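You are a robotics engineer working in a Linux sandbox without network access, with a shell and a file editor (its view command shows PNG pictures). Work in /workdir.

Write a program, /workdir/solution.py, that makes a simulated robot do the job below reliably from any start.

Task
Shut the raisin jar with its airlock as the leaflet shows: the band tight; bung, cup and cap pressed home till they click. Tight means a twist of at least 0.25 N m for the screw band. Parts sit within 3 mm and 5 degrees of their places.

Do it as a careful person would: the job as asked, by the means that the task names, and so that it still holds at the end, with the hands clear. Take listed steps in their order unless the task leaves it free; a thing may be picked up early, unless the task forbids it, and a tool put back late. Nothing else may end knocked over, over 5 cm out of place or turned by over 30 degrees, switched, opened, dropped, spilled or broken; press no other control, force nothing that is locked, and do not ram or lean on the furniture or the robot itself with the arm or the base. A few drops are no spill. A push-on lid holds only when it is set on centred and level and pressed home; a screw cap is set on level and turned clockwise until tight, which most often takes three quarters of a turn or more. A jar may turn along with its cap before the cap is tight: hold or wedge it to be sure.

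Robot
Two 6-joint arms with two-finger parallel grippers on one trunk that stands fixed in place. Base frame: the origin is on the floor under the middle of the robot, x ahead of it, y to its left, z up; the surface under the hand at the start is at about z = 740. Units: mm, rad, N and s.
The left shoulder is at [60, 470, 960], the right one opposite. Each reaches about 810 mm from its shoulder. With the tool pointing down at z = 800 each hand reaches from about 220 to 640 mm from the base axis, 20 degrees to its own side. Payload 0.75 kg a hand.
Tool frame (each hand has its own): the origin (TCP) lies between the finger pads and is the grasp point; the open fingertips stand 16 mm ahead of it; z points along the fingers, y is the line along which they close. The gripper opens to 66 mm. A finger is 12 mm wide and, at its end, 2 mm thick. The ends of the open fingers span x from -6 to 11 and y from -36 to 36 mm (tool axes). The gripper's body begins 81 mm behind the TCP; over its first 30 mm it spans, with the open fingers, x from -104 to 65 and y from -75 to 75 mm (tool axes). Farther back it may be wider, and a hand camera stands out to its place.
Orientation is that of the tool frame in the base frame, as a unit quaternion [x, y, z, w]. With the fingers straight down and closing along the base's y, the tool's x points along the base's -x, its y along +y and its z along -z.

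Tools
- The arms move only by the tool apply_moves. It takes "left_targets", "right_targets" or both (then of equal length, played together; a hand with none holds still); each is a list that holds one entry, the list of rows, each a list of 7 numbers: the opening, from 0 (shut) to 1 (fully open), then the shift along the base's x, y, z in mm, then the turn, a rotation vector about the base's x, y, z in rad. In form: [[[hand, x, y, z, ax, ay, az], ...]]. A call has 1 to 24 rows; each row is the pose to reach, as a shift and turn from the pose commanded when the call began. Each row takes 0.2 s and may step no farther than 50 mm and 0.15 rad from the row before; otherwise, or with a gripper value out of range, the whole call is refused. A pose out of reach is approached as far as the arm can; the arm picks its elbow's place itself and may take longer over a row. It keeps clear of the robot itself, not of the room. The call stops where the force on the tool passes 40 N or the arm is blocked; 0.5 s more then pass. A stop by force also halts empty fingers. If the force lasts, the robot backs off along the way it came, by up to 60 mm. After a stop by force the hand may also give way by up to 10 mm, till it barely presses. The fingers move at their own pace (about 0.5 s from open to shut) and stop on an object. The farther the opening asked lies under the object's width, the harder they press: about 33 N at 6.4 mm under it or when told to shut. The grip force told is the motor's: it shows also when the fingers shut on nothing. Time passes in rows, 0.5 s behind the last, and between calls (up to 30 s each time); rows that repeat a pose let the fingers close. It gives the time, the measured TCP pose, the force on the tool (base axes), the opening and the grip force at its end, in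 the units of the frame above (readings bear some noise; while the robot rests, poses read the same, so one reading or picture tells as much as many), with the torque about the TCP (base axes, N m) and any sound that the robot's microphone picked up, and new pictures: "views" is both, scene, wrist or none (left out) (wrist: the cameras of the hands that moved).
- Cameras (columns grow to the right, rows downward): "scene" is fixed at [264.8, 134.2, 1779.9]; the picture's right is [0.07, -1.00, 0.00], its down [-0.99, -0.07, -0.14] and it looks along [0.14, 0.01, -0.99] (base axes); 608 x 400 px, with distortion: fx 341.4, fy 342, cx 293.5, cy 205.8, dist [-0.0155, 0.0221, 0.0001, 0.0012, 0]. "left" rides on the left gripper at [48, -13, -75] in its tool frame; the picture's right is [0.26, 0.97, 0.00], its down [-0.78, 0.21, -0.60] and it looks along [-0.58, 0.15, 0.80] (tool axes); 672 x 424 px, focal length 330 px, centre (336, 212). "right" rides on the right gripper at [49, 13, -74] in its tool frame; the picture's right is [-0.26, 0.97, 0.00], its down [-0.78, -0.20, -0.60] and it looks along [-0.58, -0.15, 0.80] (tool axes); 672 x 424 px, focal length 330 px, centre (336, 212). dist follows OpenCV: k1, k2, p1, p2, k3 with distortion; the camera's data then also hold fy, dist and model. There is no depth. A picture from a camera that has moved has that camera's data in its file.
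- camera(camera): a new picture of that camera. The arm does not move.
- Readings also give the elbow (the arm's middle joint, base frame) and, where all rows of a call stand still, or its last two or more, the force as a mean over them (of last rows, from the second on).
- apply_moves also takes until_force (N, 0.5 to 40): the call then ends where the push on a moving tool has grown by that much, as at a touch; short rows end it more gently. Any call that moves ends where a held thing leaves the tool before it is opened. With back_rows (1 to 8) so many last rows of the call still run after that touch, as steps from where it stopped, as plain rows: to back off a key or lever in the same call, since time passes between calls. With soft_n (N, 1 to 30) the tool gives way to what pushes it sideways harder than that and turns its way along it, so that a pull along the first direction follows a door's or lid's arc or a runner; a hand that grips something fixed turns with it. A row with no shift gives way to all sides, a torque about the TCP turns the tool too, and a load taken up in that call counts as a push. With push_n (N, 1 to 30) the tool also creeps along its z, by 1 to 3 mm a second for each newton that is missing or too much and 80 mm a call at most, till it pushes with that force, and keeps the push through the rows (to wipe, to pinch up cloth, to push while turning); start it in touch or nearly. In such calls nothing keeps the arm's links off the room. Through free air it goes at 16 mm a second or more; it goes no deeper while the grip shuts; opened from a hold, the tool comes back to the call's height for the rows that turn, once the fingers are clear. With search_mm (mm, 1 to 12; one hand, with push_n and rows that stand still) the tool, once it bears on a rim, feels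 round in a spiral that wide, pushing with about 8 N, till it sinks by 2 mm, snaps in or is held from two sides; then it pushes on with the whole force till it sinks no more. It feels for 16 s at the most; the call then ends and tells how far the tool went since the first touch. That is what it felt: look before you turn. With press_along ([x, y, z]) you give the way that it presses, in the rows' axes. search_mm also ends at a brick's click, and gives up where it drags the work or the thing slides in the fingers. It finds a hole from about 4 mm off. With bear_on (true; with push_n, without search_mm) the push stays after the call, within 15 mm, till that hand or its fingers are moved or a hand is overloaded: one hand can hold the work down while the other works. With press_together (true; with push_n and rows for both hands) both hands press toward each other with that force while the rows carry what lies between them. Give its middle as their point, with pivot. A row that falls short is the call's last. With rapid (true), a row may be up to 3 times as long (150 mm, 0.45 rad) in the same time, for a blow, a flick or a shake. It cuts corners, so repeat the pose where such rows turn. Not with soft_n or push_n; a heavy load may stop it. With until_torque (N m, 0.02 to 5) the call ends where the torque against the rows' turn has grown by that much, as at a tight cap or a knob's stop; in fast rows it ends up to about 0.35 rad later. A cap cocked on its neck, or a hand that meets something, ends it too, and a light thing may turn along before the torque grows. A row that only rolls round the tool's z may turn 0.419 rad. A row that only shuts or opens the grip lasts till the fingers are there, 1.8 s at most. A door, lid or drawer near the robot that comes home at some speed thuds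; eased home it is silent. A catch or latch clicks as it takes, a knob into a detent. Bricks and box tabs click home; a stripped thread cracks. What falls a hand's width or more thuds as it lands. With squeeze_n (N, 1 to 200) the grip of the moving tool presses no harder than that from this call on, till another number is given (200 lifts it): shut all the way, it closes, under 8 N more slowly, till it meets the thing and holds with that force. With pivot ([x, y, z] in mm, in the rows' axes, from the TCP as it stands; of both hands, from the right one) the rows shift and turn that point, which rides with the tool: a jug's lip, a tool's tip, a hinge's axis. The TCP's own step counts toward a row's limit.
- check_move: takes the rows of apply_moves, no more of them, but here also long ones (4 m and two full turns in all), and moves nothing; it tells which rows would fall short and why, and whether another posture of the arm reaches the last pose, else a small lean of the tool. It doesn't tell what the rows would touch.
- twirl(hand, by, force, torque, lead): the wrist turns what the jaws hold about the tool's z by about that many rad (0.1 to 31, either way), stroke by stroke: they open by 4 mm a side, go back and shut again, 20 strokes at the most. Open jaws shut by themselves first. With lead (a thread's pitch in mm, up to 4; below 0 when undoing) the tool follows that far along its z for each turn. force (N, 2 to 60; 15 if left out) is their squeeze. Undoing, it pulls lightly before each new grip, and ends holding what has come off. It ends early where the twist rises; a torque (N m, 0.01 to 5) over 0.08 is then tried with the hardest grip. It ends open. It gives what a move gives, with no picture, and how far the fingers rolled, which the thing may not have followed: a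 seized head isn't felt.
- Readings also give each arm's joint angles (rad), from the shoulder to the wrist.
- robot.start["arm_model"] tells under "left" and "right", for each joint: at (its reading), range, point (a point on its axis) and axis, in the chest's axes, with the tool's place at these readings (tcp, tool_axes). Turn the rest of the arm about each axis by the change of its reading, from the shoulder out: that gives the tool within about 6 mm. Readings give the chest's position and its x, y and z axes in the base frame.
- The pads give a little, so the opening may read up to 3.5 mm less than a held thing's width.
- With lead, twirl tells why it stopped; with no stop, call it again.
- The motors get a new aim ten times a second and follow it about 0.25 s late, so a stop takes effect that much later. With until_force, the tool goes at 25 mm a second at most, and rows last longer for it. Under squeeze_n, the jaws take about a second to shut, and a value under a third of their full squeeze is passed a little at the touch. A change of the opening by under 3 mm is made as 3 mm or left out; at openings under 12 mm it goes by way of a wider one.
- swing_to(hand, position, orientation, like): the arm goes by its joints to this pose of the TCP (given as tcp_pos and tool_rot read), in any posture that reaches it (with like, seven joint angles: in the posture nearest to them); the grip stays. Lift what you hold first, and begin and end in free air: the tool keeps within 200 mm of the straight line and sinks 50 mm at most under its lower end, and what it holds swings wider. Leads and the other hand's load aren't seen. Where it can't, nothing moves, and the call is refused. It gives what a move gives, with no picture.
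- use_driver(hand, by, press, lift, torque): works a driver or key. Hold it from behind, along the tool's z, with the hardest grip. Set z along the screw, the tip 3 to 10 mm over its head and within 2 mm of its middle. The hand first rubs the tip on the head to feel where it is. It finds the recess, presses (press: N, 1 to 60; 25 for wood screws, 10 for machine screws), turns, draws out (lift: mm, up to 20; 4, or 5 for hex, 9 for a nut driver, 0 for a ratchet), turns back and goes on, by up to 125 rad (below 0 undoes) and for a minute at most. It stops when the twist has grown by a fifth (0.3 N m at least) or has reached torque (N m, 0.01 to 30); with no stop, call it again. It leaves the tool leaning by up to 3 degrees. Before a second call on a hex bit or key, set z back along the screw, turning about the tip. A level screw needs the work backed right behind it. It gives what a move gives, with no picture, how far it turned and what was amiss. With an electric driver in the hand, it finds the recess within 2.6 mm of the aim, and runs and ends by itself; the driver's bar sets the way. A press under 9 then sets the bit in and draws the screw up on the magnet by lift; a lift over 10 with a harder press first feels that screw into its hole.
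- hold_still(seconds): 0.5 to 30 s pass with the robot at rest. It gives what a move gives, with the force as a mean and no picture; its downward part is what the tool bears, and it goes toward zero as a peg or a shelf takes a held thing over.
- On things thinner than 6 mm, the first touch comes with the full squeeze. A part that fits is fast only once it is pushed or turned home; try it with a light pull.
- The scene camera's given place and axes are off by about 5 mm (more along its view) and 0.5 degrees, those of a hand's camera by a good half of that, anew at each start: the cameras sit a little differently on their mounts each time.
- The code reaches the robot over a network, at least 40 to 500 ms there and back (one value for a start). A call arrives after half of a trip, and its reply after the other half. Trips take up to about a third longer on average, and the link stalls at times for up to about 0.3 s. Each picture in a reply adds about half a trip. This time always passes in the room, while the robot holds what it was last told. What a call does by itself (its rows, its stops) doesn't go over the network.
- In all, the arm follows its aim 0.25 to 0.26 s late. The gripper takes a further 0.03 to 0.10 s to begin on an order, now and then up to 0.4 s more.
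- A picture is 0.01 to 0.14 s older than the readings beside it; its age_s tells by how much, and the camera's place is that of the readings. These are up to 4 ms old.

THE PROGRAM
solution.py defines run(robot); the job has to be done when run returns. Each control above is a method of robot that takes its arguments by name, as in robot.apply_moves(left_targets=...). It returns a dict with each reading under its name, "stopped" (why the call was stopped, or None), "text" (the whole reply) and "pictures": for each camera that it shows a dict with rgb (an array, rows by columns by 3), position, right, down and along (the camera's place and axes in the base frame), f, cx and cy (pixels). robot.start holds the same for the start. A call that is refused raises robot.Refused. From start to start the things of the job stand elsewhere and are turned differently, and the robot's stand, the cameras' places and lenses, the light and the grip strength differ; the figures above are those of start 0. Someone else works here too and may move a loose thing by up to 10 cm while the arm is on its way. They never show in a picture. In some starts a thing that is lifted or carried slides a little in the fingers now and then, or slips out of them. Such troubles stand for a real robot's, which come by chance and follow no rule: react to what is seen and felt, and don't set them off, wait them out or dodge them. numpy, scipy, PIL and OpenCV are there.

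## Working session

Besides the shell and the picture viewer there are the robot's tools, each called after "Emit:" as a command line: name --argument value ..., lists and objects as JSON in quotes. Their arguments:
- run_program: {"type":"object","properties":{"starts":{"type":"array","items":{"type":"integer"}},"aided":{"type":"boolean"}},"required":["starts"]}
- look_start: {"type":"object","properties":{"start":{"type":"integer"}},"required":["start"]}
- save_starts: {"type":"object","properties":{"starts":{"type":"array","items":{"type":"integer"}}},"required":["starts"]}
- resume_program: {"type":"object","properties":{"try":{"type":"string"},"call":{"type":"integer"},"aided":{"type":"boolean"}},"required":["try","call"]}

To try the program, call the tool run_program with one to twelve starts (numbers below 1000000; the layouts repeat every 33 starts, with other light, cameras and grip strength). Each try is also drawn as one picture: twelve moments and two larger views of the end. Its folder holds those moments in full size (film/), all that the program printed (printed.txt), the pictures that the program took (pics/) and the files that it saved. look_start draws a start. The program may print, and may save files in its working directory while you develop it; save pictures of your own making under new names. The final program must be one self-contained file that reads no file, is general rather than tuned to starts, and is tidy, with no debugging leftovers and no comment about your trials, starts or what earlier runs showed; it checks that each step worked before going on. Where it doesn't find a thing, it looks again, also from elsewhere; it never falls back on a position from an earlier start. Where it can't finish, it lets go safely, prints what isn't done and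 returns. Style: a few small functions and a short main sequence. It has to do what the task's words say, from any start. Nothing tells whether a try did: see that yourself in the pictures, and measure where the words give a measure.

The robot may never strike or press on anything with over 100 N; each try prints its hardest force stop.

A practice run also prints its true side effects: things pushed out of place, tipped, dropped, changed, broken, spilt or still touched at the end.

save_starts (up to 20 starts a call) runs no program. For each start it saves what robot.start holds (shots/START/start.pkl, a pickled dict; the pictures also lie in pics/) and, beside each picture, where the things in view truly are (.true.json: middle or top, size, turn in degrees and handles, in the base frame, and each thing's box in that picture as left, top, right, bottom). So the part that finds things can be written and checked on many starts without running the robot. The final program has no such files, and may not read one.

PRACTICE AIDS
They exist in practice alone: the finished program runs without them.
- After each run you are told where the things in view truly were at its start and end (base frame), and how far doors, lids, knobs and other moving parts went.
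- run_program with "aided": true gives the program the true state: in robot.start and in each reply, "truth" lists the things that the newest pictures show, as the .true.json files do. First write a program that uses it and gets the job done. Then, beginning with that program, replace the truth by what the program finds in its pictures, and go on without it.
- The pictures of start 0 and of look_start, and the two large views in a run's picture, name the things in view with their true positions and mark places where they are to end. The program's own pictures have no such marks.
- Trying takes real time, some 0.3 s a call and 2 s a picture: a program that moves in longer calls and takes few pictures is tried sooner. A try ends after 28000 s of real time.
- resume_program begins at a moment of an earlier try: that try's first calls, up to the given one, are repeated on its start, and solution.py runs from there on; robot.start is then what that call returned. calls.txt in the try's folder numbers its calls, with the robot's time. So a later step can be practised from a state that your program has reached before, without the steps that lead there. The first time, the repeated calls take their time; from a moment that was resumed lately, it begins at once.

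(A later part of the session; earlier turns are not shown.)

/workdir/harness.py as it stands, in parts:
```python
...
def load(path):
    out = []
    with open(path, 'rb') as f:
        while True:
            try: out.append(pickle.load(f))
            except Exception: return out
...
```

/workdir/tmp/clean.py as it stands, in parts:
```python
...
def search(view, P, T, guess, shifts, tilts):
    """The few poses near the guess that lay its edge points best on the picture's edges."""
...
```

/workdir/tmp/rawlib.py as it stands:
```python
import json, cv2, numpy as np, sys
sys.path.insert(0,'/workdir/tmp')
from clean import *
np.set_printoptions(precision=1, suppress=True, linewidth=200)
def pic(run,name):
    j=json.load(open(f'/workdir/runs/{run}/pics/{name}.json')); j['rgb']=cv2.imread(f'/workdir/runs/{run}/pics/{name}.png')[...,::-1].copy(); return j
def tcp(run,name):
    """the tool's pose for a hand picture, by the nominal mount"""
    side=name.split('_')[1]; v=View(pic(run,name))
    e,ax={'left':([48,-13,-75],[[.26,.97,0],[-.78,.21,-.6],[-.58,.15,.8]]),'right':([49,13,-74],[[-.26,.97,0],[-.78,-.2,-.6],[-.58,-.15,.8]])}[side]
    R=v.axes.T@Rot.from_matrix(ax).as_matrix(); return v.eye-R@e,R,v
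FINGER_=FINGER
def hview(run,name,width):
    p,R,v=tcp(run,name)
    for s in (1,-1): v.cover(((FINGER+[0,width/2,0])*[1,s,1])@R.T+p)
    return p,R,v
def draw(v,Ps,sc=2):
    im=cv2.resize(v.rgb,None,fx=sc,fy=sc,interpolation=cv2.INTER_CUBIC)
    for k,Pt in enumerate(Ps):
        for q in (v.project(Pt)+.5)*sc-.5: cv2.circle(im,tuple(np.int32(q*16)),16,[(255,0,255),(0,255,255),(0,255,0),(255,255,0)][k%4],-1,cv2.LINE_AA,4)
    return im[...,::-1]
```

```bash
cd /workdir; grep -h "DOWN seal" runs/0[34]*/out.txt | head -80; grep -l reseat runs/0[2-4]*/out.txt
```

```text
[169]   DOWN seal tilt 0.2 q0.55 z115.7 <seal 346,82 z852-861 yaw13 tilt0> <jar 346,83 z740-858 yaw-91 tilt0>
[187]   DOWN seal tilt 0.3 q0.55 z115.8 <seal 344,85 z852-861 yaw14 tilt0> <jar 345,85 z740-858 yaw-91 tilt0>
[99]   DOWN seal tilt 9.4 q0.62 z117.6 <seal 398,-172 z851-870 yaw28 tilt8> <jar 396,-173 z740-858 yaw58 tilt0>
[118]   DOWN seal tilt 7.3 q0.69 z115.5 <seal 397,-172 z851-869 yaw28 tilt7> <jar 396,-173 z740-858 yaw57 tilt0>
[136]   DOWN seal tilt 1.7 q0.57 z112.0 <seal 396,-173 z852-861 yaw28 tilt0> <jar 396,-174 z740-858 yaw57 tilt0>
[122]   DOWN seal tilt 0.9 q0.58 z113.5 <seal 372,-105 z852-861 yaw-81 tilt0> <jar 372,-105 z740-858 yaw-104 tilt0>
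[140]   DOWN seal tilt 0.9 q0.61 z113.4 <seal 372,-105 z852-861 yaw-81 tilt0> <jar 372,-105 z740-858 yaw-104 tilt0>
[118]   DOWN seal tilt 0.6 q0.61 z114.2 <seal 477,157 z852-861 yaw-63 tilt0> <jar 477,156 z740-858 yaw113 tilt0>
[137]   DOWN seal tilt 0.5 q0.61 z114.3 <seal 476,157 z852-861 yaw-63 tilt0> <jar 476,157 z740-858 yaw113 tilt0>
[114]   DOWN seal tilt 0.6 q0.54 z112.5 <seal 303,-54 z852-861 yaw115 tilt0> <jar 303,-54 z740-858 yaw-10 tilt0>
[132]   DOWN seal tilt 0.6 q0.55 z112.5 <seal 303,-55 z852-861 yaw115 tilt0> <jar 303,-54 z740-858 yaw-10 tilt0>
[103]   DOWN seal tilt 0.2 q0.63 z113.8 <seal 399,148 z852-861 yaw74 tilt0> <jar 399,148 z740-858 yaw94 tilt0>
[121]   DOWN seal tilt 0.1 q0.64 z113.4 <seal 399,149 z852-861 yaw74 tilt0> <jar 399,149 z740-858 yaw94 tilt0>
[122]   DOWN seal tilt 0.5 q0.57 z115.3 <seal 421,151 z852-861 yaw112 tilt0> <jar 420,151 z740-858 yaw-19 tilt0>
[140]   DOWN seal tilt 0.4 q0.56 z115.5 <seal 421,151 z852-861 yaw112 tilt0> <jar 420,151 z740-858 yaw-19 tilt0>
[111]   DOWN seal tilt 7.8 q0.66 z116.1 <seal 391,-120 z850-871 yaw-100 tilt8> <jar 389,-121 z740-858 yaw-149 tilt0>
[129]   DOWN seal tilt 7.8 q0.69 z116.3 <seal 391,-120 z851-870 yaw-100 tilt8> <jar 389,-121 z740-858 yaw-149 tilt0>
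[147]   DOWN seal tilt 0.8 q0.61 z112.5 <seal 389,-121 z852-861 yaw-101 tilt0> <jar 389,-121 z740-858 yaw-149 tilt0>
[198]   DOWN seal tilt 1.5 q0.64 z111.3 <seal 355,-63 z852-861 yaw-4 tilt0> <jar 354,-63 z740-858 yaw173 tilt0>
[216]   DOWN seal tilt 1.6 q0.66 z111.1 <seal 355,-63 z852-861 yaw-4 tilt0> <jar 354,-63 z740-858 yaw173 tilt0>
[119]   DOWN seal tilt 11.9 q0.58 z121.2 <seal 365,52 z848-874 yaw147 tilt13> <jar 363,56 z740-858 yaw60 tilt0>
[138]   DOWN seal tilt 12.1 q0.59 z120.6 <seal 364,52 z848-874 yaw148 tilt12> <jar 363,56 z740-858 yaw60 tilt0>
[157]   DOWN seal tilt 12.0 q0.60 z120.6 <seal 364,52 z848-874 yaw147 tilt12> <jar 363,56 z740-858 yaw60 tilt0>
[161]   DOWN seal tilt 11.7 q0.51 z120.3 <seal 364,52 z848-874 yaw147 tilt12> <jar 363,56 z740-858 yaw60 tilt0>
[198]   DOWN seal tilt 0.4 q0.57 z117.2 <seal 362,56 z852-861 yaw147 tilt0> <jar 363,56 z740-858 yaw60 tilt0>
[218]   DOWN seal tilt 0.3 q0.58 z117.0 <seal 362,57 z852-861 yaw147 tilt0> <jar 362,57 z740-858 yaw60 tilt0>
[151]   DOWN seal tilt 1.5 q0.61 z117.2 <seal 503,297 z852-861 yaw-70 tilt0> <jar 504,296 z740-858 yaw150 tilt0>
[170]   DOWN seal tilt 1.5 q0.64 z117.8 <seal 501,298 z852-861 yaw-70 tilt0> <jar 501,297 z740-858 yaw149 tilt0>
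[125]   DOWN seal tilt 3.2 q0.47 z117.4 <seal 429,145 z852-867 yaw-176 tilt5> <jar 429,145 z740-858 yaw9 tilt0>
[144]   DOWN seal tilt 0.5 q0.66 z114.8 <seal 429,146 z852-861 yaw-175 tilt0> <jar 429,146 z740-858 yaw9 tilt0>
[99]   DOWN seal tilt 13.3 q0.58 z119.3 <seal 400,-170 z849-874 yaw29 tilt15> <jar 396,-173 z740-858 yaw58 tilt0>
[117]   DOWN seal tilt 1.2 q0.59 z114.0 <seal 396,-174 z852-861 yaw35 tilt0> <jar 396,-173 z740-858 yaw58 tilt0>
[125]   DOWN seal tilt 0.5 q0.57 z115.2 <seal 305,-49 z852-861 yaw-149 tilt0> <jar 305,-50 z740-858 yaw106 tilt0>
[143]   DOWN seal tilt 0.7 q0.60 z115.2 <seal 305,-50 z852-861 yaw-149 tilt0> <jar 305,-50 z740-858 yaw106 tilt0>
[148]   DOWN seal tilt 0.7 q0.65 z113.2 <seal 297,51 z852-861 yaw22 tilt0> <jar 297,51 z740-858 yaw-153 tilt0>
[166]   DOWN seal tilt 0.9 q0.61 z113.2 <seal 297,52 z852-861 yaw22 tilt0> <jar 297,51 z740-858 yaw-153 tilt0>
[168]   DOWN seal tilt 0.4 q0.55 z113.6 <seal 370,33 z852-861 yaw-7 tilt0> <jar 369,33 z740-858 yaw173 tilt0>
[188]   DOWN seal tilt 0.3 q0.54 z113.6 <seal 370,33 z852-861 yaw-7 tilt0> <jar 369,33 z740-858 yaw173 tilt0>
[128]   DOWN seal tilt 0.7 q0.58 z113.4 <seal 506,296 z852-861 yaw-76 tilt0> <jar 506,296 z740-858 yaw149 tilt0>
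[146]   DOWN seal tilt 0.9 q0.61 z113.2 <seal 505,295 z852-861 yaw-76 tilt0> <jar 505,295 z740-858 yaw149 tilt0>
[115]   DOWN seal tilt 0.4 q0.62 z113.1 <seal 431,143 z852-861 yaw-179 tilt0> <jar 431,143 z740-858 yaw9 tilt0>
[134]   DOWN seal tilt 0.4 q0.62 z113.1 <seal 430,144 z852-861 yaw-179 tilt0> <jar 430,144 z740-858 yaw9 tilt0>
[166]   DOWN seal tilt 3.8 q0.50 z115.4 <seal 335,55 z851-868 yaw56 tilt6> <jar 335,54 z740-858 yaw-155 tilt0>
[188]   DOWN seal tilt 0.7 q0.61 z113.2 <seal 335,55 z852-861 yaw57 tilt0> <jar 335,55 z740-858 yaw-155 tilt0>
[159]   DOWN seal tilt 0.8 q0.61 z113.1 <seal 499,301 z852-861 yaw-64 tilt0> <jar 499,301 z740-858 yaw152 tilt0>
[177]   DOWN seal tilt 0.8 q0.62 z113.6 <seal 497,302 z852-861 yaw-65 tilt0> <jar 497,301 z740-858 yaw152 tilt0>
[146]   DOWN seal tilt 8.0 q0.61 z117.0 <seal 409,128 z850-871 yaw41 tilt8> <jar 409,130 z740-858 yaw64 tilt0>
[165]   DOWN seal tilt 7.6 q0.59 z117.0 <seal 409,128 z851-870 yaw41 tilt8> <jar 409,130 z740-858 yaw64 tilt0>
[184]   DOWN seal tilt 7.2 q0.58 z117.0 <seal 409,128 z851-870 yaw41 tilt8> <jar 409,130 z740-858 yaw64 tilt0>
[188]   DOWN seal tilt 7.2 q0.59 z117.1 <seal 409,128 z851-870 yaw41 tilt8> <jar 409,130 z740-858 yaw64 tilt0>
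[225]   DOWN seal tilt 1.4 q0.59 z114.5 <seal 408,132 z852-861 yaw40 tilt0> <jar 408,131 z740-858 yaw63 tilt0>
[244]   DOWN seal tilt 1.4 q0.55 z114.3 <seal 407,132 z852-861 yaw40 tilt0> <jar 407,131 z740-858 yaw63 tilt0>
[116]   DOWN seal tilt 0.6 q0.57 z112.7 <seal 435,-158 z852-861 yaw-100 tilt0> <jar 435,-159 z740-858 yaw74 tilt0>
[135]   DOWN seal tilt 0.5 q0.58 z113.0 <seal 434,-159 z852-861 yaw-100 tilt0> <jar 434,-159 z740-858 yaw74 tilt0>
[118]   DOWN seal tilt 0.4 q0.57 z113.2 <seal 418,137 z852-861 yaw-61 tilt0> <jar 418,138 z740-858 yaw-129 tilt0>
[137]   DOWN seal tilt 0.3 q0.58 z113.2 <seal 419,137 z852-861 yaw-61 tilt0> <jar 418,138 z740-858 yaw-129 tilt0>
[133]   DOWN seal tilt 0.3 q0.54 z112.2 <seal 427,-150 z852-861 yaw-51 tilt0> <jar 427,-150 z740-858 yaw-110 tilt0>
[155]   DOWN seal tilt 0.3 q0.55 z112.1 <seal 426,-151 z852-861 yaw-51 tilt0> <jar 425,-151 z740-858 yaw-110 tilt0>
[120]   DOWN seal tilt 0.2 q0.59 z114.0 <seal 430,135 z852-861 yaw91 tilt0> <jar 430,134 z740-858 yaw104 tilt0>
[139]   DOWN seal tilt 0.2 q0.60 z113.8 <seal 428,137 z852-861 yaw91 tilt0> <jar 428,137 z740-858 yaw104 tilt0>
[135]   DOWN seal tilt 1.2 q0.66 z114.7 <seal 463,162 z852-861 yaw-53 tilt0> <jar 464,161 z740-858 yaw-53 tilt0>
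[153]   DOWN seal tilt 1.3 q0.60 z114.5 <seal 463,162 z852-861 yaw-53 tilt0> <jar 463,162 z740-858 yaw-53 tilt0>
[120]   DOWN seal tilt 13.8 q0.55 z117.5 <seal 434,-141 z848-875 yaw-74 tilt17> <jar 428,-141 z740-858 yaw-104 tilt0>
[138]   DOWN seal tilt 1.9 q0.63 z112.3 <seal 428,-141 z852-861 yaw-70 tilt0> <jar 428,-141 z740-858 yaw-104 tilt0>
[179]   DOWN seal tilt 0.9 q0.66 z114.2 <seal 504,224 z852-861 yaw-84 tilt0> <jar 504,224 z740-858 yaw-89 tilt0>
[197]   DOWN seal tilt 0.8 q0.67 z114.6 <seal 504,224 z852-861 yaw-84 tilt0> <jar 504,224 z740-858 yaw-89 tilt0>
[118]   DOWN seal tilt 0.5 q0.61 z113.7 <seal 366,113 z852-861 yaw-23 tilt0> <jar 366,113 z740-858 yaw17 tilt0>
[136]   DOWN seal tilt 0.4 q0.65 z113.5 <seal 366,113 z852-861 yaw-23 tilt0> <jar 366,113 z740-858 yaw17 tilt0>
[125]   DOWN seal tilt 7.2 q0.58 z115.6 <seal 436,-157 z852-869 yaw-117 tilt7> <jar 435,-158 z740-858 yaw74 tilt0>
[147]   DOWN seal tilt 0.8 q0.50 z112.0 <seal 435,-158 z852-861 yaw-117 tilt0> <jar 435,-158 z740-858 yaw74 tilt0>
[213]   DOWN seal tilt 9.7 q0.75 z116.6 <seal 499,253 z851-871 yaw-108 tilt9> <jar 496,254 z740-858 yaw142 tilt0>
[233]   DOWN seal tilt 0.9 q0.64 z112.4 <seal 496,254 z852-861 yaw-106 tilt0> <jar 496,254 z740-858 yaw142 tilt0>
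[139]   DOWN seal tilt 0.8 q0.64 z112.2 <seal 335,54 z852-861 yaw66 tilt0> <jar 335,53 z740-858 yaw-156 tilt0>
[157]   DOWN seal tilt 0.8 q0.62 z112.2 <seal 335,54 z852-861 yaw66 tilt0> <jar 335,54 z740-858 yaw-156 tilt0>
[111]   DOWN seal tilt 6.0 q0.58 z116.7 <seal 487,119 z851-868 yaw-50 tilt6> <jar 486,119 z740-858 yaw-158 tilt0>
[133]   DOWN seal tilt 0.7 q0.51 z114.2 <seal 487,120 z852-861 yaw-50 tilt0> <jar 486,119 z740-858 yaw-158 tilt0>
[149]   DOWN seal tilt 0.3 q0.56 z113.1 <seal 435,-175 z852-861 yaw25 tilt0> <jar 435,-175 z740-858 yaw130 tilt0>
[167]   DOWN seal tilt 0.3 q0.54 z113.4 <seal 434,-176 z852-861 yaw24 tilt0> <jar 434,-176 z740-858 yaw130 tilt0>
[125]   DOWN seal tilt 10.4 q0.70 z117.5 <seal 487,293 z852-871 yaw-75 tilt10> <jar 484,292 z740-858 yaw149 tilt0>
[143]   DOWN seal tilt 0.7 q0.60 z113.3 <seal 484,292 z852-861 yaw-82 tilt0> <jar 484,292 z740-858 yaw149 tilt0>
```

```bash
cd /workdir; cat src/h_bench.py; sed -n 60,166p src/a_motion.py
```

```text
def middle(name):
    """How far along its axis a thing's middle lies."""
    return dict(cup=52, jar=100).get(name, PARTS[name].height / 2)


def centre(name, pose):
    return np.r_[(pose.pos + middle(name) * pose.axis)[:2], TABLE]


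def apart(name, a, b):
    return np.linalg.norm(centre(name, a) - centre(name, b))


def tilt_of(axis):
    return np.arctan2(np.hypot(*axis[:2]), axis[2])


def heading_of(axis):
    return np.arctan2(axis[1], axis[0])


def touching(name, place, tilt, heading):
    """The pose of a part that touches the table, its middle over this place."""
    axis = rz(heading) @ ry(tilt) @ UP
    low = min([0] + [z * np.cos(tilt) - r * np.sin(tilt) for _, r, *ends in PARTS[name].tubes for z in ends])
    return Pose(place - middle(name) * axis * [1, 1, 0] - low * UP, axis)


def resting(name, place, axis):
    """The pose in which a part comes to rest that is let go with its axis so."""
    return touching(name, place, min(np.radians(RESTS[name]), key=lambda tilt: abs(tilt - tilt_of(axis))), heading_of(axis))


def fallen(name, pose):
    return name != 'cup' and pose.axis[2] < .9


def top_of(mounted):
    """The height of the jar with these parts on it."""
    return max([118] + [PARTS[n].seat + PARTS[n].tubes[-1][3] for n in mounted])


def distance(side, places):
    return np.linalg.norm((places - SHOULDER[side])[..., :2], axis=-1)


def from_line(places, a, b):
    """How far places lie from the stretch between a and b."""
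    t = np.clip(((places - a) * (b - a)).sum(-1) / (((b - a) ** 2).sum(-1) + 1e-9), 0, 1)
    return np.linalg.norm(places - a - t[..., None] * (b - a), axis=-1)


def hiding(side, p, R, eye):
    """How much of the table the arm hides from the eye in this pose."""
    joints = [SHOULDER[side], elbow_of(side, p, R), p - HAND * R[:, 2], p]
    arm = np.linspace(joints[:-1], joints[1:], 6).reshape(-1, 1, 3)
    return (from_line(arm, eye, table_grid((240, 680), (-340, 360), 40)).min(0) < 80).mean()


class Bench:
    """What is known of the table: where things lie, what is on the jar, and where the top is bare."""
    PLACES = table_grid((170, 780), (-420, 440), 3)
    CELLS = table_grid((130, 820), (-470, 490), 8)
    TRUNK = [176 - 1e5, 0, 1e5, 848]

    def __init__(self, robot):
        self.robot, self.hands = robot, [Hand(robot, side) for side in SHOULDER]
        self.things, self.mounted, self.site, self.first, self.nudged, self.daring = {}, [], None, None, False, 0
        self.misses, self.tried, self.doubted, self.upset, self.lost = {name: [] for name in PARTS}, [], [], set(), set()

    @property
    def screwer(self):
        return min(self.hands, key=lambda hand: distance(hand.side, self.things['jar'].pos))

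    @property
    def clicked(self):
        """Whether every push fit on the jar has clicked home, and none has popped out again."""
        return self.heard('snap') - self.heard('pop') >= len({'bung', 'cup', 'cap'} & set(self.mounted))

    def heard(self, sound):
        """How often this sound has been heard."""
        return sum(hand.sounds.count(sound) for hand in self.hands)

    def park(self):
        for hand in self.hands:
            if np.linalg.norm(hand.pos - hand.rest[0]) > 40:
                travel(hand, *hand.rest, self.posts())
                hand.swing(*hand.rest)

    def survey(self):
        """Find everything that is still on the table. What else is seen there is clutter."""
        view = View(self.robot.camera(camera='scene')['pictures']['scene']).tint(table_grid((330, 620), (-200, 330), 6))
        self.first = self.first or view
        changed = cv2.dilate(np.uint8(cv2.blur(abs(view.tints - self.first.tints).max(2), (3, 3)) > .1), np.ones((5, 5)))
        taken = view.at(bare(view.tints) * view.open * (view.edge_maps.max(0) < .62), view.project(self.CELLS)) < .2
        self.free = self.CELLS[~taken]
        for name in self.loose():
            self.stirred = view.at(changed | (view.open == 0), view.project(self.PLACES + UP * 8)) > 0
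            self.notice(view, name)
            pose, top = self.things[name], top_of(self.mounted + self.doubted) if name == 'jar' else PARTS[name].height
            shade = view.eye + (centre(name, pose) + UP * top - view.eye) * (view.eye[2] - TABLE) / (view.eye[2] - TABLE - top)
            taken &= from_line(self.CELLS, centre(name, pose), shade) > PARTS[name].radius + 14
            if name == 'jar':
                view.cover(pose.pos + np.vstack([circle(26, 40), circle(28, 130), circle(14, top)]))
        self.clutter = self.CELLS[taken]

    def look(self, hand):
        """A picture from a hand, with its colours set against the bare table's."""
        view = hand.look()
        return view.tint(self.free[~hidden(self.free, view.eye, [(0, 55, 0, 130)], self.things['jar'])])

    def loose(self):
        return [name for name in PARTS if name not in self.mounted]

    def doubt(self, name):
        """A part that is twice not seen on the jar has to be looked for on the table again."""
        self.doubted.append(name)
        if self.doubted.count(name) % 2 == 0:
            self.mounted.remove(name)
            self.upset.add(name)
            self.things[name] = self.things[name]._replace(quality=0)

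    def supposing(self, mounted, **places):
        other = copy(self)
        other.things, other.mounted = {**self.things, **{name: Pose(place) for name, place in places.items()}}, mounted
        return other

    def seek(self, view, name, elsewhere):
        """Where a thing seems to be. Places count less where it wasn't and nothing has changed, where another thing is, or close looks have missed it."""
        looks, weights = [PARTS[name]], np.ones(len(self.PLACES))
        for other in set(self.loose()) & set(self.things):
            pose = self.things[other]
            away = np.linalg.norm(self.PLACES - centre(other, pose), axis=1)
            if other == name:
                weights[~self.stirred & (away > 25)] *= elsewhere
            else:
                weights[away < 10 + (16 if other == 'cup' else PARTS[other].radius)] *= 1 - .85 * min(pose.quality, 1)
        if len(self.misses[name]) > 1:
            weights *= cKDTree(self.misses[name]).query(self.PLACES, 2)[0][:, 1] > 18
        if name == 'jar':
            lids = [PARTS[lid] for names in (self.mounted, self.doubted) for lid in [n for n in names if PARTS[n].seat < 120][-1:]]
            looks += [looks[0]._replace(colour=lid.colour, gloss=lid.gloss, patches=[(r, z + lid.seat) for r, z in lid.patches]) for lid in lids]
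        score, place, heading = max((spot(view, look, self.PLACES, weights, name == 'jar') for look in looks), key=lambda find: find[0])
        return resting(name, place, -rz(heading)[:, 0] if name == 'cup' else UP)._replace(quality=min(score, 1))

    def notice(self, view, name):
        """Take a thing's place from the scene picture, unless it is better known from a hand, or it is hidden there now."""
        known, pose = self.things.get(name), self.seek(view, name, .5 if self.misses[name] else .2)
        exact = known and known.quality > 1 and apart(name, known, pose) < 28
        unseen = known and known.quality > .25 and pose.quality < .2 and not self.misses[name]
        if not (exact or unseen):
            self.things[name] = pose

    def stirred_at(self, name):
        return self.stirred[np.linalg.norm(self.PLACES - centre(name, self.things[name]), axis=1) < 8].any()

    def posts(self, but=None):
        """What stands in the way, as upright posts (x, y, radius, top)."""
        rows, top = [], top_of(self.mounted)
        for name in set(self.loose()) & set(self.things) - {but}:
            pose = self.things[name]
            if name == 'jar':
                tiers = [(0, 41, 98), (0, 31, min(top, 133)), (0, 20, top)]
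            else:
                tiers = [(10, 9, 24), (38, 17, 32), (64, 17, 32)] if name == 'cup' else [(middle(name), PARTS[name].radius, PARTS[name].tubes[-1][3])]
            rows += [[*(pose.pos + z * pose.axis)[:2], r, TABLE + h] for z, r, h in tiers]
        if but and not self.daring:
            near = np.linalg.norm(self.clutter - centre(but, self.things[but]), axis=1) < min(PARTS[but].radius + 45, 70)
            rows += [[x, y, 3, TABLE + 18] for x, y, _ in self.clutter[near]]
        return np.array(rows + [self.TRUNK])

    def room(self, places, ignore=()):
        """How far each place lies from the nearest thing on the table, but for those named."""
        gaps = [np.linalg.norm(places - centre(n, self.things[n]), axis=1) - PARTS[n].radius for n in self.loose() if n not in ignore]
        return np.min(gaps + [cKDTree(self.clutter).query(places)[0]], 0)
def fk(side, q):
    fore = rz(q[0]) @ ry(q[1] + q[2])
    R = fore @ rz(q[3]) @ ry(q[4]) @ rz(q[5])
    return SHOULDER[side] + UPPER * (rz(q[0]) @ ry(q[1]))[:, 2] + FORE * fore[:, 2] + HAND * R[:, 2], R


def ik(side, p, R):
    w = p - HAND * R[:, 2] - SHOULDER[side]
    bend = np.arccos(np.clip((w @ w - UPPER ** 2 - FORE ** 2) / (2 * UPPER * FORE), -1, 1))
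    waist = np.arctan2(w[1], w[0])
    lift = np.arctan2(np.hypot(w[0], w[1]), w[2]) - np.arctan2(FORE * np.sin(bend), UPPER + FORE * np.cos(bend))
    M = (rz(waist) @ ry(lift + bend)).T @ R
    s = 1 if M[0, 2] >= 0 else -1
    return np.array([waist, lift, bend, np.arctan2(s * M[1, 2], s * M[0, 2]),
                     s * np.arccos(np.clip(M[2, 2], -1, 1)), np.arctan2(s * M[2, 1], -s * M[2, 0])])


def jacobian(side, p, R):
    """How each joint (columns) shifts and turns the tool in this pose."""
    q = ik(side, p, R)
    p, R = fk(side, q)
    return np.array([np.r_[p1 - p, rotvec(R1 @ R.T)] for p1, R1 in (fk(side, q + 1e-4 * e) for e in np.eye(6))]).T * 1e4


class Arm:
    """One arm. `pos` and `rot` are read from it, `aim` is the pose it was last told to take."""
    RUN_UP = np.array([.018, .038, .025, .022, -.022, .022])
    USUAL_LAG = np.array([-.005, .008, .006, -.003, .003, -.003])
    STIFFNESS = np.array([150e3, 216e3, 200e3, 60e3, 89e3, 20e3])

    def __init__(self, robot, side):
        self.robot, self.side, self.opening, self.lag, self.sounds = robot, side, 1., self.USUAL_LAG, ''
        self.mirror = -1 if side == 'left' else 1
        self.note(robot.start)
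        self.aim, self.adrift, self.settled = (self.pos, self.rot), True, self.pos

    def note(self, reply):
        self.pos = np.array(reply[self.side + '_tcp_pos'])
        self.rot = Rot.from_quat(reply[self.side + '_tool_rot']).as_matrix()
        self.width = reply[self.side + '_gripper_width']
        self.twist = -self.rot[:, 2] @ reply[self.side + '_torque']
        self.sounds += str(reply.get('heard') or '')
        return reply

    def play(self, poses, **how):
        p0, R0 = self.aim
        rows = [[self.opening, *map(float, p - p0), *map(float, rotvec(R @ R0.T))] for p, R in poses]
        reply = self.note(self.robot.apply_moves(**{self.side + '_targets': [rows]}, **how))
        if np.linalg.norm(self.pos - poses[-1][0]) > 60:
            reply['stopped'] = reply['stopped'] or 'the arm fell short'
        self.aim = (self.pos, self.rot) if reply['stopped'] else poses[-1]
        self.adrift = self.adrift or bool(reply['stopped'])
        return reply

    def follow(self, poses, step=40.):
        path = [self.aim]
        for p, R in poses:
            p0, R0 = path[-1]
            swing = rotvec(R @ R0.T)
            n = int(max(np.linalg.norm(p - p0) / step, np.linalg.norm(swing) / .14)) + 1
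            path += [(p0 + (p - p0) * i / n, turn(swing * i / n) @ R0) for i in range(1, n + 1)]
        for i in range(1, len(path), 24):
            if why := self.play(path[i:i + 24])['stopped']:
                raise Setback(why.split(';')[0])

    def shift(self, by, step=12.):
        self.follow([(self.aim[0] + by, self.aim[1])], step)

    def advance(self, by, give=4.5):
        """Move so far in short steps, or till the hand falls behind its aim by `give` mm, as at a touch. Gives the way left."""
        goal, way, lead = self.pos + by, unit(by), self.aim[0] - self.pos
        while True:
            left, lag = (goal - self.pos) @ way, (self.aim[0] - self.pos - lead) @ way
            if left < .8:
                return 0.
            if lag > give:
                self.shift((1 - lag) * way)
                return left
            self.shift(min(left, give + 1.5 - lag) * way + .5 * (goal - self.pos - left * way), 3.5)

    def jaws(self, width, **how):
        self.opening = float(np.clip(width / JAWS, 0, 1))
        self.play([self.aim], **how)

    def swing(self, p, R):
        q = ik(self.side, p, R) * [self.mirror, 1, 1, self.mirror, 1, self.mirror] + np.array([0, -1, 1, 0, 0, 0]) * np.arctan2(60, 300)
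        reply = self.note(self.robot.swing_to(hand=self.side, position=p.tolist(), orientation=Rot.from_matrix(R).as_quat().tolist(), like=np.insert(q, 2, 0).tolist()))
        self.aim, self.adrift = (self.pos, self.rot) if reply['stopped'] else (p, R), bool(reply['stopped'])
        if reply['stopped']:
            raise Setback(reply['stopped'].split(';')[0])

    def settle(self, p, R, within=.8, tries=3):
        """Come down to a pose with every joint running the same way each time, so that its friction cancels."""
        for _ in range(tries):
            q = ik(self.side, p, R) - self.lag
            if self.adrift:
                self.swing(*fk(self.side, q - self.RUN_UP))
            self.follow([fk(self.side, q - share * self.RUN_UP) for share in (1, 1, .6, .3, .1, 0)])
            lag = np.clip(ik(self.side, self.pos, self.rot) - q, self.USUAL_LAG - .03, self.USUAL_LAG + .03)
            self.lag = self.lag + (lag - self.lag) * (.5 if np.linalg.norm(p - self.settled) < 25 else .9)
            self.settled = p
            if np.linalg.norm((p - self.pos) * [1, 1, .3]) < within:
                break

    def pressing(self, p, R, force):
        """The aim with which the soft joints push with this force when the tool is held at p, R."""
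        return fk(self.side, ik(self.side, p, R) + force @ jacobian(self.side, p, R)[:3] / self.STIFFNESS)
```

```bash
cd /workdir; python3 - <<'E'
import glob,re,numpy as np
for f in sorted(glob.glob('runs/0[2-4]*/out.txt')):
    rows=[]
    for l in open(f):
        m=re.search(r'\[(\d+)\]\s+DOWN seal tilt ([\d.]+) q([\d.]+) z([\d.]+) <seal (-?\d+),(-?\d+) z(\d+)-(\d+) yaw-?\d+ tilt(\d+)> <jar (-?\d+),(-?\d+)',l)
        if m:
            g=m.groups(); rows.append((int(g[0]),float(g[1]),int(g[8]),round(float(np.hypot(int(g[4])-int(g[9]),int(g[5])-int(g[10]))),1)))
    if rows and max(r[2] for r in rows)>=8: print(f.split('/')[1],rows)
E
cat tmp/f1047.py | head -60
```

```text
024_start5 [(138, 0.1, 14, 5.1), (152, 0.9, 0, 1.0)]
025_start37 [(105, 1.1, 16, 5.4), (121, 0.1, 0, 0.0)]
026_start52 [(91, 15.7, 15, 5.4), (111, 0.8, 0, 0.0)]
026_start53 [(86, 6.5, 8, 3.2), (103, 5.8, 8, 2.0), (120, 2.9, 5, 1.0), (138, 0.6, 0, 0.0)]
026_start64 [(156, 14.2, 15, 5.0), (173, 12.3, 13, 5.0), (192, 12.0, 11, 3.0), (210, 12.2, 11, 4.0), (233, 12.4, 11, 4.0), (251, 0.8, 11, 4.0)]
030_start43 [(99, 9.4, 8, 2.2), (118, 7.3, 7, 1.4), (136, 1.7, 0, 1.0)]
030_start61 [(111, 7.8, 8, 2.2), (129, 7.8, 8, 2.2), (147, 0.8, 0, 0.0)]
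030_start63 [(119, 11.9, 13, 4.5), (138, 12.1, 12, 4.1), (157, 12.0, 12, 4.1), (161, 11.7, 12, 4.1), (198, 0.4, 0, 1.0), (218, 0.3, 0, 0.0)]
032_start43 [(99, 13.3, 15, 5.0), (117, 1.2, 0, 1.0)]
035_start67 [(146, 8.0, 8, 2.0), (165, 7.6, 8, 2.0), (184, 7.2, 8, 2.0), (188, 7.2, 8, 2.0), (225, 1.4, 0, 1.0), (244, 1.4, 0, 1.0)]
041_start221 [(120, 13.8, 17, 6.0), (138, 1.9, 0, 0.0)]
041_start31 [(213, 9.7, 9, 3.2), (233, 0.9, 0, 0.0)]
042_start163 [(125, 10.4, 10, 3.2), (143, 0.7, 0, 0.0)]
047_start1007 [(179, 15.2, 17, 5.8), (198, 0.3, 0, 1.0)]
047_start1013 [(128, 8.5, 9, 2.8), (150, 8.0, 8, 1.4), (168, 7.8, 8, 1.4), (172, 7.7, 8, 1.4), (205, 8.1, 7, 2.0), (224, 0.8, 0, 1.0)]
047_start1054 [(123, 13.4, 14, 5.0), (142, 13.1, 14, 5.0), (161, 0.9, 0, 0.0)]
import sys; sys.path.insert(0,'/workdir/tmp')
from rawlib import *
run='057_start1047'; ims=[]
jar=Pose(np.array([464.,151,740]))
for name,w in (('114_left',7.6),('117_left',7.6),('120_left',7.6),('125_left',7.6),('137_left',66),('138_left',66),('141_left',66),('155_left',66),('168_left',66)):
    p,R,v=hview(run,name,w)
    if w<10: g=Pose(p+R@[2,-22.5,14]*np.array([1,1,1])-4.5*UP); g2=Pose(p+R@[2,22.5,14]-4.5*UP)
    else: g=g2=Pose(jar.pos+112*UP,jar.axis)
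    s=max((fit_wider(v,part_shape('seal'),x,[((14,14,7),.06),((12,12,5),.16),((22,22,10),.05)],.44) for x in (g,g2)),key=lambda s:s.quality)
    if s.quality>.3: v.solids=[(PARTS['seal'].tubes,s)]
    js=[see_jar(v,['weight'],x) for x in (jar,Pose(s.pos-112*UP))]; j=max(js,key=lambda j:j.quality); jar=j
    d=s.pos-j.pos-112*j.axis
    print(name,'tcp',p,'seal',s.pos,np.degrees(s.axis[:2]),f'q{s.quality:.2f}','jar',j.pos+112*j.axis,np.degrees(j.axis[:2]),[round(x.quality,2) for x in js],'rel',d,'tool',R.T@d,f'off {off_axis(s,j):.1f}')
    ims.append(draw(v,[outline(v,part_shape('seal'),s)[0],outline(v,jar_shape(['weight']),j)[0]],1)[:300,130:580])
cv2.imwrite('tmp/s.png',np.vstack([np.hstack(ims[i:i+3]) for i in (0,3,6)]))
```

```bash
cd /workdir; cat src/f_hand.py; cat runs/057_start1047/printed.txt; cat runs/057_start1043/printed.txt; grep -n -i "snap\|pop" runs/057_start1043/calls.txt | head -20
```

```text
FINGER = np.array([[7.5, 0, 16], [-2.2, 0, 16], [7.5, 2.6, 16], [-28.9, 7.3, -60], [23.3, 34.2, -60], [23.3, 7.3, -60], [-28.9, 34.2, -60]])


class Hand(Arm):
    """An arm with its camera. `bias` tells how far its six joints sit off their readings, and the table's things off their places."""
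    SPREAD = np.array([.01, .008, .012, .03, .025, .03, 10, 10, 3])
    DRIFT = np.r_[.17 * SPREAD[:6], 0, 0, 0]

    def __init__(self, robot, side):
        super().__init__(robot, side)
        view = View(robot.start['pictures'][side])
        self.mount = self.rot.T @ (view.eye - self.pos), view.axes @ self.rot
        self.askew, self.bias, self.unsure, self.held = np.zeros(3), np.zeros(9), np.diag(self.SPREAD ** 2), None
        self.rest = self.aside(.35, 256)

    def aside(self, angle, reach):
        """A pose high over the table, with the arm turned outward by this angle."""
        return SHOULDER[self.side] + rz(-angle * self.mirror) @ [reach, 0, 80], tool_rot(-angle * self.mirror, .3)

    def levers(self, point, p, R):
        """How the bias shifts and turns a thing at this point in the readings, with the tool at p, R."""
        J = jacobian(self.side, p, R)
        return np.c_[np.r_[J[:3] + np.cross(J[3:].T, point - p).T, J[3:]], np.eye(6, 3)]

    def told(self, p, R):
        """The pose that the tool has to be told for it to be truly at p, R."""
        off = self.levers(p, p, R) @ self.bias
        return p + off[:3], turn(off[3:]) @ R

    def expect(self, pose, way=1):
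        """How a thing will show from where the hand is now; or, the other way, where a thing that shows so is on the table."""
        off = way * self.levers(pose.pos, self.pos, self.rot) @ self.bias
        return Pose(pose.pos + off[:3], turn(off[3:]) @ pose.axis)

    @property
    def up(self):
        return self.expect(Pose(self.pos)).axis

    def learn(self, seen, known, along, off, lean):
        """Correct the bias from how a thing shows, as a Kalman filter. Its point so far along its axis is known to `off`, the axis to `lean`."""
        point = known.pos + along * known.axis
        J = self.levers(point, self.pos, self.rot)[:5]
        error = np.r_[seen.pos + along * seen.axis - point, np.cross(known.axis, seen.axis)[:2]] - J @ self.bias
        self.unsure += np.diag(self.DRIFT ** 2)
        spread = J @ self.unsure @ J.T + np.diag(np.square([off, off, off / 2, lean, lean]))
        gain = self.unsure @ J.T @ np.linalg.inv(spread) / max(1, error @ np.linalg.solve(spread, error) / 12)
        self.bias += gain @ error
        self.unsure -= gain @ J @ self.unsure

    def fingers(self):
        return [((FINGER + [0, self.width / 2, 0]) * [1, s, 1]) @ self.rot.T + self.pos for s in (1, -1)]

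    def look(self, fingers=False):
        view = View(self.robot.camera(camera=self.side)['pictures'][self.side])
        self.rot = view.axes.T @ self.mount[1]
        self.pos = view.eye - self.rot @ self.mount[0]
        view.eye = view.eye + self.rot @ self.askew
        for finger in [] if fingers else self.fingers():
            view.cover(finger)
        return view

    def calibrate(self):
        """See from the fingers' edges how far the camera sits off its given place."""
        view = self.look(fingers=True)
        lines = [(f[a], f[b], t) for f in self.fingers() for a, b, ts in (
            (0, 1, np.linspace(.2, .8, 10)), (1, 3, np.linspace(.03, .675, 30)), (2, 4, np.linspace(.025, .3, 20))) for t in ts]
        P, T = np.array([a + (b - a) * t for a, b, t in lines]), unit([b - a for a, b, t in lines])
        found = align(view, lambda pose: (P + pose.pos - self.pos, T), Pose(self.pos), 6, 1e-5)
        if found.quality > .4:
            self.askew = self.askew + self.rot.T @ (self.pos - found.pos)
        return found.quality > .4

    def local(self, pose):
        return pose._replace(pos=self.rot.T @ (pose.pos - self.pos), axis=self.rot.T @ pose.axis)

    def world(self, pose):
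        return pose._replace(pos=self.pos + self.rot @ pose.pos, axis=self.rot @ pose.axis)
the seal is not to be seen on the jar
the seal is not to be seen on the jar
the seal lies another way
the seal lies another way
the seal lies another way
the seal lies another way
the fingers met something by the seal
the fingers met something by the seal
Not done: seal, disc, band, bung, cup, bell, cap
the cap has not clicked home
the cap has not clicked home
the cap has not clicked home
the cap has not clicked home
the cap has not clicked home
the cap has not clicked home
the cap has not clicked home
the cap has not clicked home
Not done: cap
```

```bash
cd /workdir; ls runs/057_start1043 | head; wc -l runs/057_start1043/calls.txt; grep -n "squeeze_n.*200" runs/057_start1043/calls.txt | cut -c1-170 | tail -14; sed -n 1,200p harness.py | grep -n -i "heard\|pickle" ; ls runs/047_start1007 | head -20; grep -h -i "heard\|snap\|pop" runs/04[67]*/out.txt | sed 's/^\[[0-9]*\] *//' | cut -c1-110 | sed 's/[0-9.-]\+/N/g' | sort | uniq -c | sort -rn | head -12
```

```text
calls.txt
film
film.png
pics
printed.txt
solution.py
811 runs/057_start1043/calls.txt
2:import pickle, os, sys, time, traceback, numpy as np, cv2
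14:            try: out.append(pickle.load(f))
28:        if s.rec: pickle.dump((name, k, pack(r)), s.rec); s.rec.flush()
64:        pickle.dump(dict(call=P.n, name=n, who=sys._getframe(2 + (sys._getframe(2).f_code.co_name == 'fit_wider')).f_code.co_name, first=sys._getframe(2).f_locals.get('first'), caller=sys._getframe(3).f_code.co_name, shape=tuple(shape), guess=tuple(guess), args=(reach, *a), pose=tuple(r), solids=[(t, tuple(p)) for t, p in view.solids], truth=P.T.get(NAME[n]),
calls.txt
film
film.png
fits.pkl
out.txt
pics
printed.txt
solution.py
tape.pkl
      8 follow/press tN [N N N] aim [N N N] F [N, N, N] T [N, N, N] wN
      5 follow/press tN [ N N  N] aim [ N N  N] F [N, N, N] T [N, N, N
      3 follow/press tN [N  N N] aim [N N N] F [N, N, N] T [N, N, N] wN
      3 follow/press tN [N  N N] aim [N  N N] F [N, N, N] T [N, N, N] wN
      2 follow/shift tN [ N N  N] aim [ N N  N] F [N, N, N] T [N, N, N] 
      2 follow/shift tN [ N N  N] aim [ N N  N] F [N, N, N] T [N, N, N
      2 follow/press tN [N N  N] aim [N N N] F [N, N, N] T [N, N, N] wN
      2 follow/press tN [ N N  N ] aim [ N N  N] F [N, N, N] T [N, N, N
      1 follow/shift tN [N N N ] aim [N N N] F [N, N, N] T [N, N, N] wN
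      1 follow/shift tN [N N  N] aim [N N N] F [N, N, N] T [N, N, N] wN
      1 follow/shift tN [N  N N ] aim [N N N] F [N, N, N] T [N, N, N] wN
      1 follow/shift tN [N  N  N] aim [N N N] F [N, N, N] T [N, N, N] wN
```

```bash
cd /workdir; sed -n 1,50p harness.py | cut -c1-220; python3 - <<'E'
import pickle,glob,collections
c=collections.Counter()
for f in sorted(glob.glob('runs/047*/tape.pkl'))[:12]:
    with open(f,'rb') as h:
        while True:
            try: name,k,r=pickle.load(h)
            except Exception: break
            if isinstance(r,dict):
                if name=='camera': c[('camkeys',tuple(sorted(x for x in r if 'left' not in x and 'right' not in x)))]+=1
                if r.get('heard'): c[(name,str(r['heard']))]+=1
for k,v in c.most_common(): print(v,k)
E
awk 'NR>=330' runs/057_start1043/calls.txt | cut -c1-100 | grep -n "squeeze" | head -40
```

```text
"""dev only: records every call, replays a record, logs the solution's functions"""
import pickle, os, sys, time, traceback, numpy as np, cv2
from vis import NAME
np.set_printoptions(precision=1, suppress=True, linewidth=220)
class Done(BaseException): pass
def pack(r):
    r = dict(r); r['pictures'] = {k: dict(p, rgb=cv2.imencode('.png', p['rgb'], [cv2.IMWRITE_PNG_COMPRESSION, 1])[1]) for k, p in (r.get('pictures') or {}).items()}; return r
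def unpack(r):
    r = dict(r); r['pictures'] = {k: dict(p, rgb=cv2.imdecode(p['rgb'], 1)) for k, p in r['pictures'].items()}; return r
def load(path):
    out = []
    with open(path, 'rb') as f:
        while True:
            try: out.append(pickle.load(f))
            except Exception: return out
class Proxy:
    def __init__(s, robot, tape=None, upto=0, strict=True):
        s.robot, s.n, s.tape, s.upto, s.T, s.strict = robot, 0, tape, upto, {}, strict
        s.Refused = robot.Refused if robot else type('Refused', (Exception,), {})
        s.start = unpack(tape[0][2]) if tape else robot.start
        s.resumed = robot and not tape and 'left' not in (s.start.get('pictures') or {})
        if s.resumed:
            pics = {k: robot.camera(camera=k) for k in ('left', 'right', 'scene')}; s.start = robot.hold_still(seconds=.5)
            s.start['pictures'] = {k: r['pictures'][k] for k, r in pics.items()}; s.start['truth'] = [t for r in pics.values() for t in r.get('truth') or []]
        s.fits = open('fits.pkl' if robot else '/workdir/tmp/fits.pkl', 'wb')
        s.rec = open('tape.pkl', 'wb') if robot else None; s.out = open('out.txt', 'w') if robot else open('/workdir/tmp/out.txt', 'w'); s.keep('start', {}, s.start)
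    def keep(s, name, k, r):
        if s.rec: pickle.dump((name, k, pack(r)), s.rec); s.rec.flush()
        for t in r.get('truth') or []: s.T[t['name']] = t
    def say(s, *a): print(f'[{s.n}]', *a, file=s.out, flush=True)
    def tr(s, n):
        t = s.T.get(NAME[n]); return f"<{n} {t['centre'][0]:.0f},{t['centre'][1]:.0f} z{t['foot_top_z'][0]:.0f}-{t['foot_top_z'][1]:.0f} yaw{t['yaw']:.0f} tilt{t['tilt']}>" if t else ''
    def __getattr__(s, name):
        def call(**k):
            s.n += 1
            if s.tape and s.n <= s.upto:
                if s.n >= len(s.tape): raise Done
                n0, k0, r = s.tape[s.n]; r = unpack(r)
                if n0 != name or k0.keys() != k.keys(): s.say('DIVERGED', n0, name); raise Done
                for key in k:
                    if 'targets' in key and (np.shape(k0[key]) != np.shape(k[key]) or abs(np.array(k0[key]) - k[key]).max() > .3): s.say('differs')
            elif s.robot is None: raise Done
            else: r = getattr(s.robot, name)(**k)
            s.keep(name, k, r); return r
        return call
def watch(G, P):
    say = P.say; G['VIEWS'] = []
    def wrap(owner, name, after=None, before=None):
        f = owner[name] if isinstance(owner, dict) else getattr(owner, name)
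        def g(*a, **k):
1798 ('camkeys', ('pictures', 'stopped', 'taken', 'text', 'truth'))
39 ('apply_moves', 'snap')
3 ('apply_moves', 'pop')
```

```bash
cd /workdir; sed -n 395,620p runs/057_start1043/calls.txt | cut -c1-80 | awk '{printf "%s | ", $0} NR%4==0{print ""}' | cut -c1-260 | head -60
```

```text
395 653.4 s apply_moves | 396 653.5 s camera | 397 655.9 s apply_moves | 398 657.7 s apply_moves | 
399 663.2 s apply_moves | 400 664.1 s swing_to | 401 664.3 s camera | 402 667.1 s apply_moves | 
403 672.6 s apply_moves | 404 673.6 s apply_moves | 405 675.5 s apply_moves | 406 675.6 s camera | 
407 679.1 s apply_moves | 408 681.0 s apply_moves | 409 683.0 s apply_moves | 410 683.1 s camera | 
411 684.2 s apply_moves | 412 685.1 s apply_moves | 413 685.2 s camera | 414 686.4 s apply_moves | 
415 687.4 s apply_moves | 416 688.2 s apply_moves | 417 690.1 s apply_moves | 418 691.5 s apply_moves | 
419 692.9 s apply_moves | 420 695.2 s apply_moves | 421 696.6 s apply_moves | 422 702.3 s apply_moves | 
423 703.2 s swing_to | 424 703.3 s camera | 425 706.3 s apply_moves | 426 711.8 s apply_moves | 
427 713.2 s apply_moves | 428 715.2 s apply_moves | 429 715.4 s camera | 430 722.7 s apply_moves | 
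431 724.5 s apply_moves | 432 724.7 s camera | 433 726.8 s apply_moves | 434 726.9 s camera | 
435 728.4 s apply_moves | 436 729.3 s apply_moves | 437 730.4 s apply_moves | 438 731.5 s apply_moves | 
439 732.5 s apply_moves | 440 733.4 s apply_moves | 441 733.5 s camera | 442 735.6 s apply_moves | 
443 737.0 s apply_moves | 444 742.7 s apply_moves | 445 745.6 s apply_moves | 446 747.0 s swing_to | 
447 752.4 s apply_moves | 448 753.3 s apply_moves | 449 755.1 s apply_moves | 450 755.3 s camera | 
451 758.3 s apply_moves | 452 760.1 s apply_moves | 453 762.0 s apply_moves | 454 762.1 s camera | 
455 764.4 s apply_moves | 456 765.4 s apply_moves | 457 766.3 s apply_moves | 458 767.3 s apply_moves | 
459 768.3 s apply_moves | 460 769.2 s apply_moves | 461 769.3 s camera | 462 771.5 s apply_moves | 
463 773.3 s apply_moves | 464 776.6 s apply_moves | 465 777.9 s swing_to | 466 783.4 s apply_moves | 
467 786.4 s apply_moves | 468 787.3 s swing_to | 469 787.4 s camera | 470 789.9 s apply_moves | 
471 795.4 s apply_moves | 472 796.5 s apply_moves | 473 798.3 s apply_moves | 474 798.4 s camera | 
475 800.5 s apply_moves | 476 802.4 s apply_moves | 477 804.2 s apply_moves | 478 804.4 s camera | 
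479 805.7 s apply_moves | 480 805.8 s camera | 481 807.0 s apply_moves | 482 808.0 s apply_moves | 
483 809.1 s apply_moves | 484 810.0 s apply_moves | 485 811.8 s apply_moves | 486 813.3 s apply_moves | 
487 815.1 s apply_moves | 488 816.5 s apply_moves | 489 822.0 s apply_moves | 490 822.9 s swing_to | 
491 823.0 s camera | 492 825.5 s apply_moves | 493 831.0 s apply_moves | 494 831.8 s apply_moves | 
495 833.6 s apply_moves | 496 833.8 s camera | 497 836.0 s apply_moves | 498 836.1 s camera | 
499 837.5 s apply_moves | 500 838.5 s apply_moves | 501 838.7 s camera | 502 840.7 s apply_moves | 
503 842.1 s apply_moves | 504 847.6 s apply_moves | 505 849.7 s apply_moves | 506 851.5 s apply_moves | 
507 851.7 s camera | 508 854.5 s apply_moves | 509 854.6 s camera | 510 857.6 s apply_moves | 
511 859.4 s apply_moves | 512 861.2 s apply_moves | 513 861.4 s camera | 514 864.5 s apply_moves | 
515 866.3 s apply_moves | 516 868.2 s apply_moves | 517 868.3 s camera | 518 870.7 s apply_moves | 
519 871.7 s apply_moves | 520 873.0 s apply_moves | 521 873.1 s camera | 522 876.5 s apply_moves | 
523 878.3 s apply_moves | 524 883.8 s apply_moves | 525 889.3 s apply_moves | 526 891.1 s apply_moves | 
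527 892.0 s swing_to | 528 892.1 s camera | 529 894.5 s apply_moves | 530 900.0 s apply_moves | 
531 901.0 s apply_moves | 532 902.8 s apply_moves | 533 903.0 s camera | 534 909.6 s apply_moves | 
535 910.5 s swing_to | 536 910.7 s camera | 537 913.2 s apply_moves | 538 918.2 s apply_moves | 
539 920.1 s apply_moves | 540 920.2 s camera | 541 923.0 s apply_moves | 542 923.1 s camera | 
543 924.5 s apply_moves | 544 925.8 s apply_moves | 545 925.9 s camera | 546 927.9 s apply_moves | 
547 929.4 s apply_moves | 548 934.9 s apply_moves | 549 936.9 s apply_moves | 550 938.7 s apply_moves | 
551 938.9 s camera | 552 941.9 s apply_moves | 553 943.7 s apply_moves | 554 945.6 s apply_moves | 
555 945.7 s camera | 556 948.7 s apply_moves | 557 948.9 s camera | 558 951.2 s apply_moves | 
559 952.5 s apply_moves | 560 953.5 s apply_moves | 561 954.5 s apply_moves | 562 955.4 s apply_moves | 
563 956.2 s apply_moves | 564 956.3 s camera | 565 958.3 s apply_moves | 566 960.1 s apply_moves | 
567 965.6 s apply_moves | 568 971.0 s apply_moves | 569 972.1 s apply_moves | 570 973.0 s swing_to | 
571 973.1 s camera | 572 974.9 s apply_moves | 573 980.4 s apply_moves | 574 981.4 s apply_moves | 
575 983.3 s apply_moves | 576 983.4 s camera | 577 985.5 s apply_moves | 578 987.3 s apply_moves | 
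579 987.5 s camera | 580 988.6 s apply_moves | 581 988.8 s camera | 582 990.0 s apply_moves | 
583 990.8 s apply_moves | 584 991.7 s apply_moves | 585 993.3 s apply_moves | 586 994.8 s apply_moves | 
587 996.2 s apply_moves | 588 997.5 s apply_moves | 589 998.7 s apply_moves | 590 999.8 s apply_moves | 
591 1001.2 s apply_moves | 592 1002.7 s apply_moves | 593 1003.9 s apply_moves | 594 1005.3 s apply_moves | 
595 1006.8 s apply_moves | 596 1009.5 s apply_moves | 597 1011.0 s apply_moves | 598 1016.4 s apply_moves | 
599 1017.3 s swing_to | 600 1017.5 s camera | 601 1019.3 s apply_moves | 602 1024.8 s apply_moves | 
603 1025.8 s apply_moves | 604 1027.7 s apply_moves | 605 1027.8 s camera | 606 1029.9 s apply_moves | 
607 1031.7 s apply_moves | 608 1031.8 s camera | 609 1033.4 s apply_moves | 610 1033.6 s camera | 
611 1034.7 s apply_moves | 612 1035.6 s apply_moves | 613 1036.4 s apply_moves | 614 1038.3 s apply_moves | 
615 1039.7 s apply_moves | 616 1041.2 s apply_moves | 617 1042.7 s apply_moves | 618 1043.9 s apply_moves | 
619 1045.0 s apply_moves | 620 1046.4 s apply_moves | 
```

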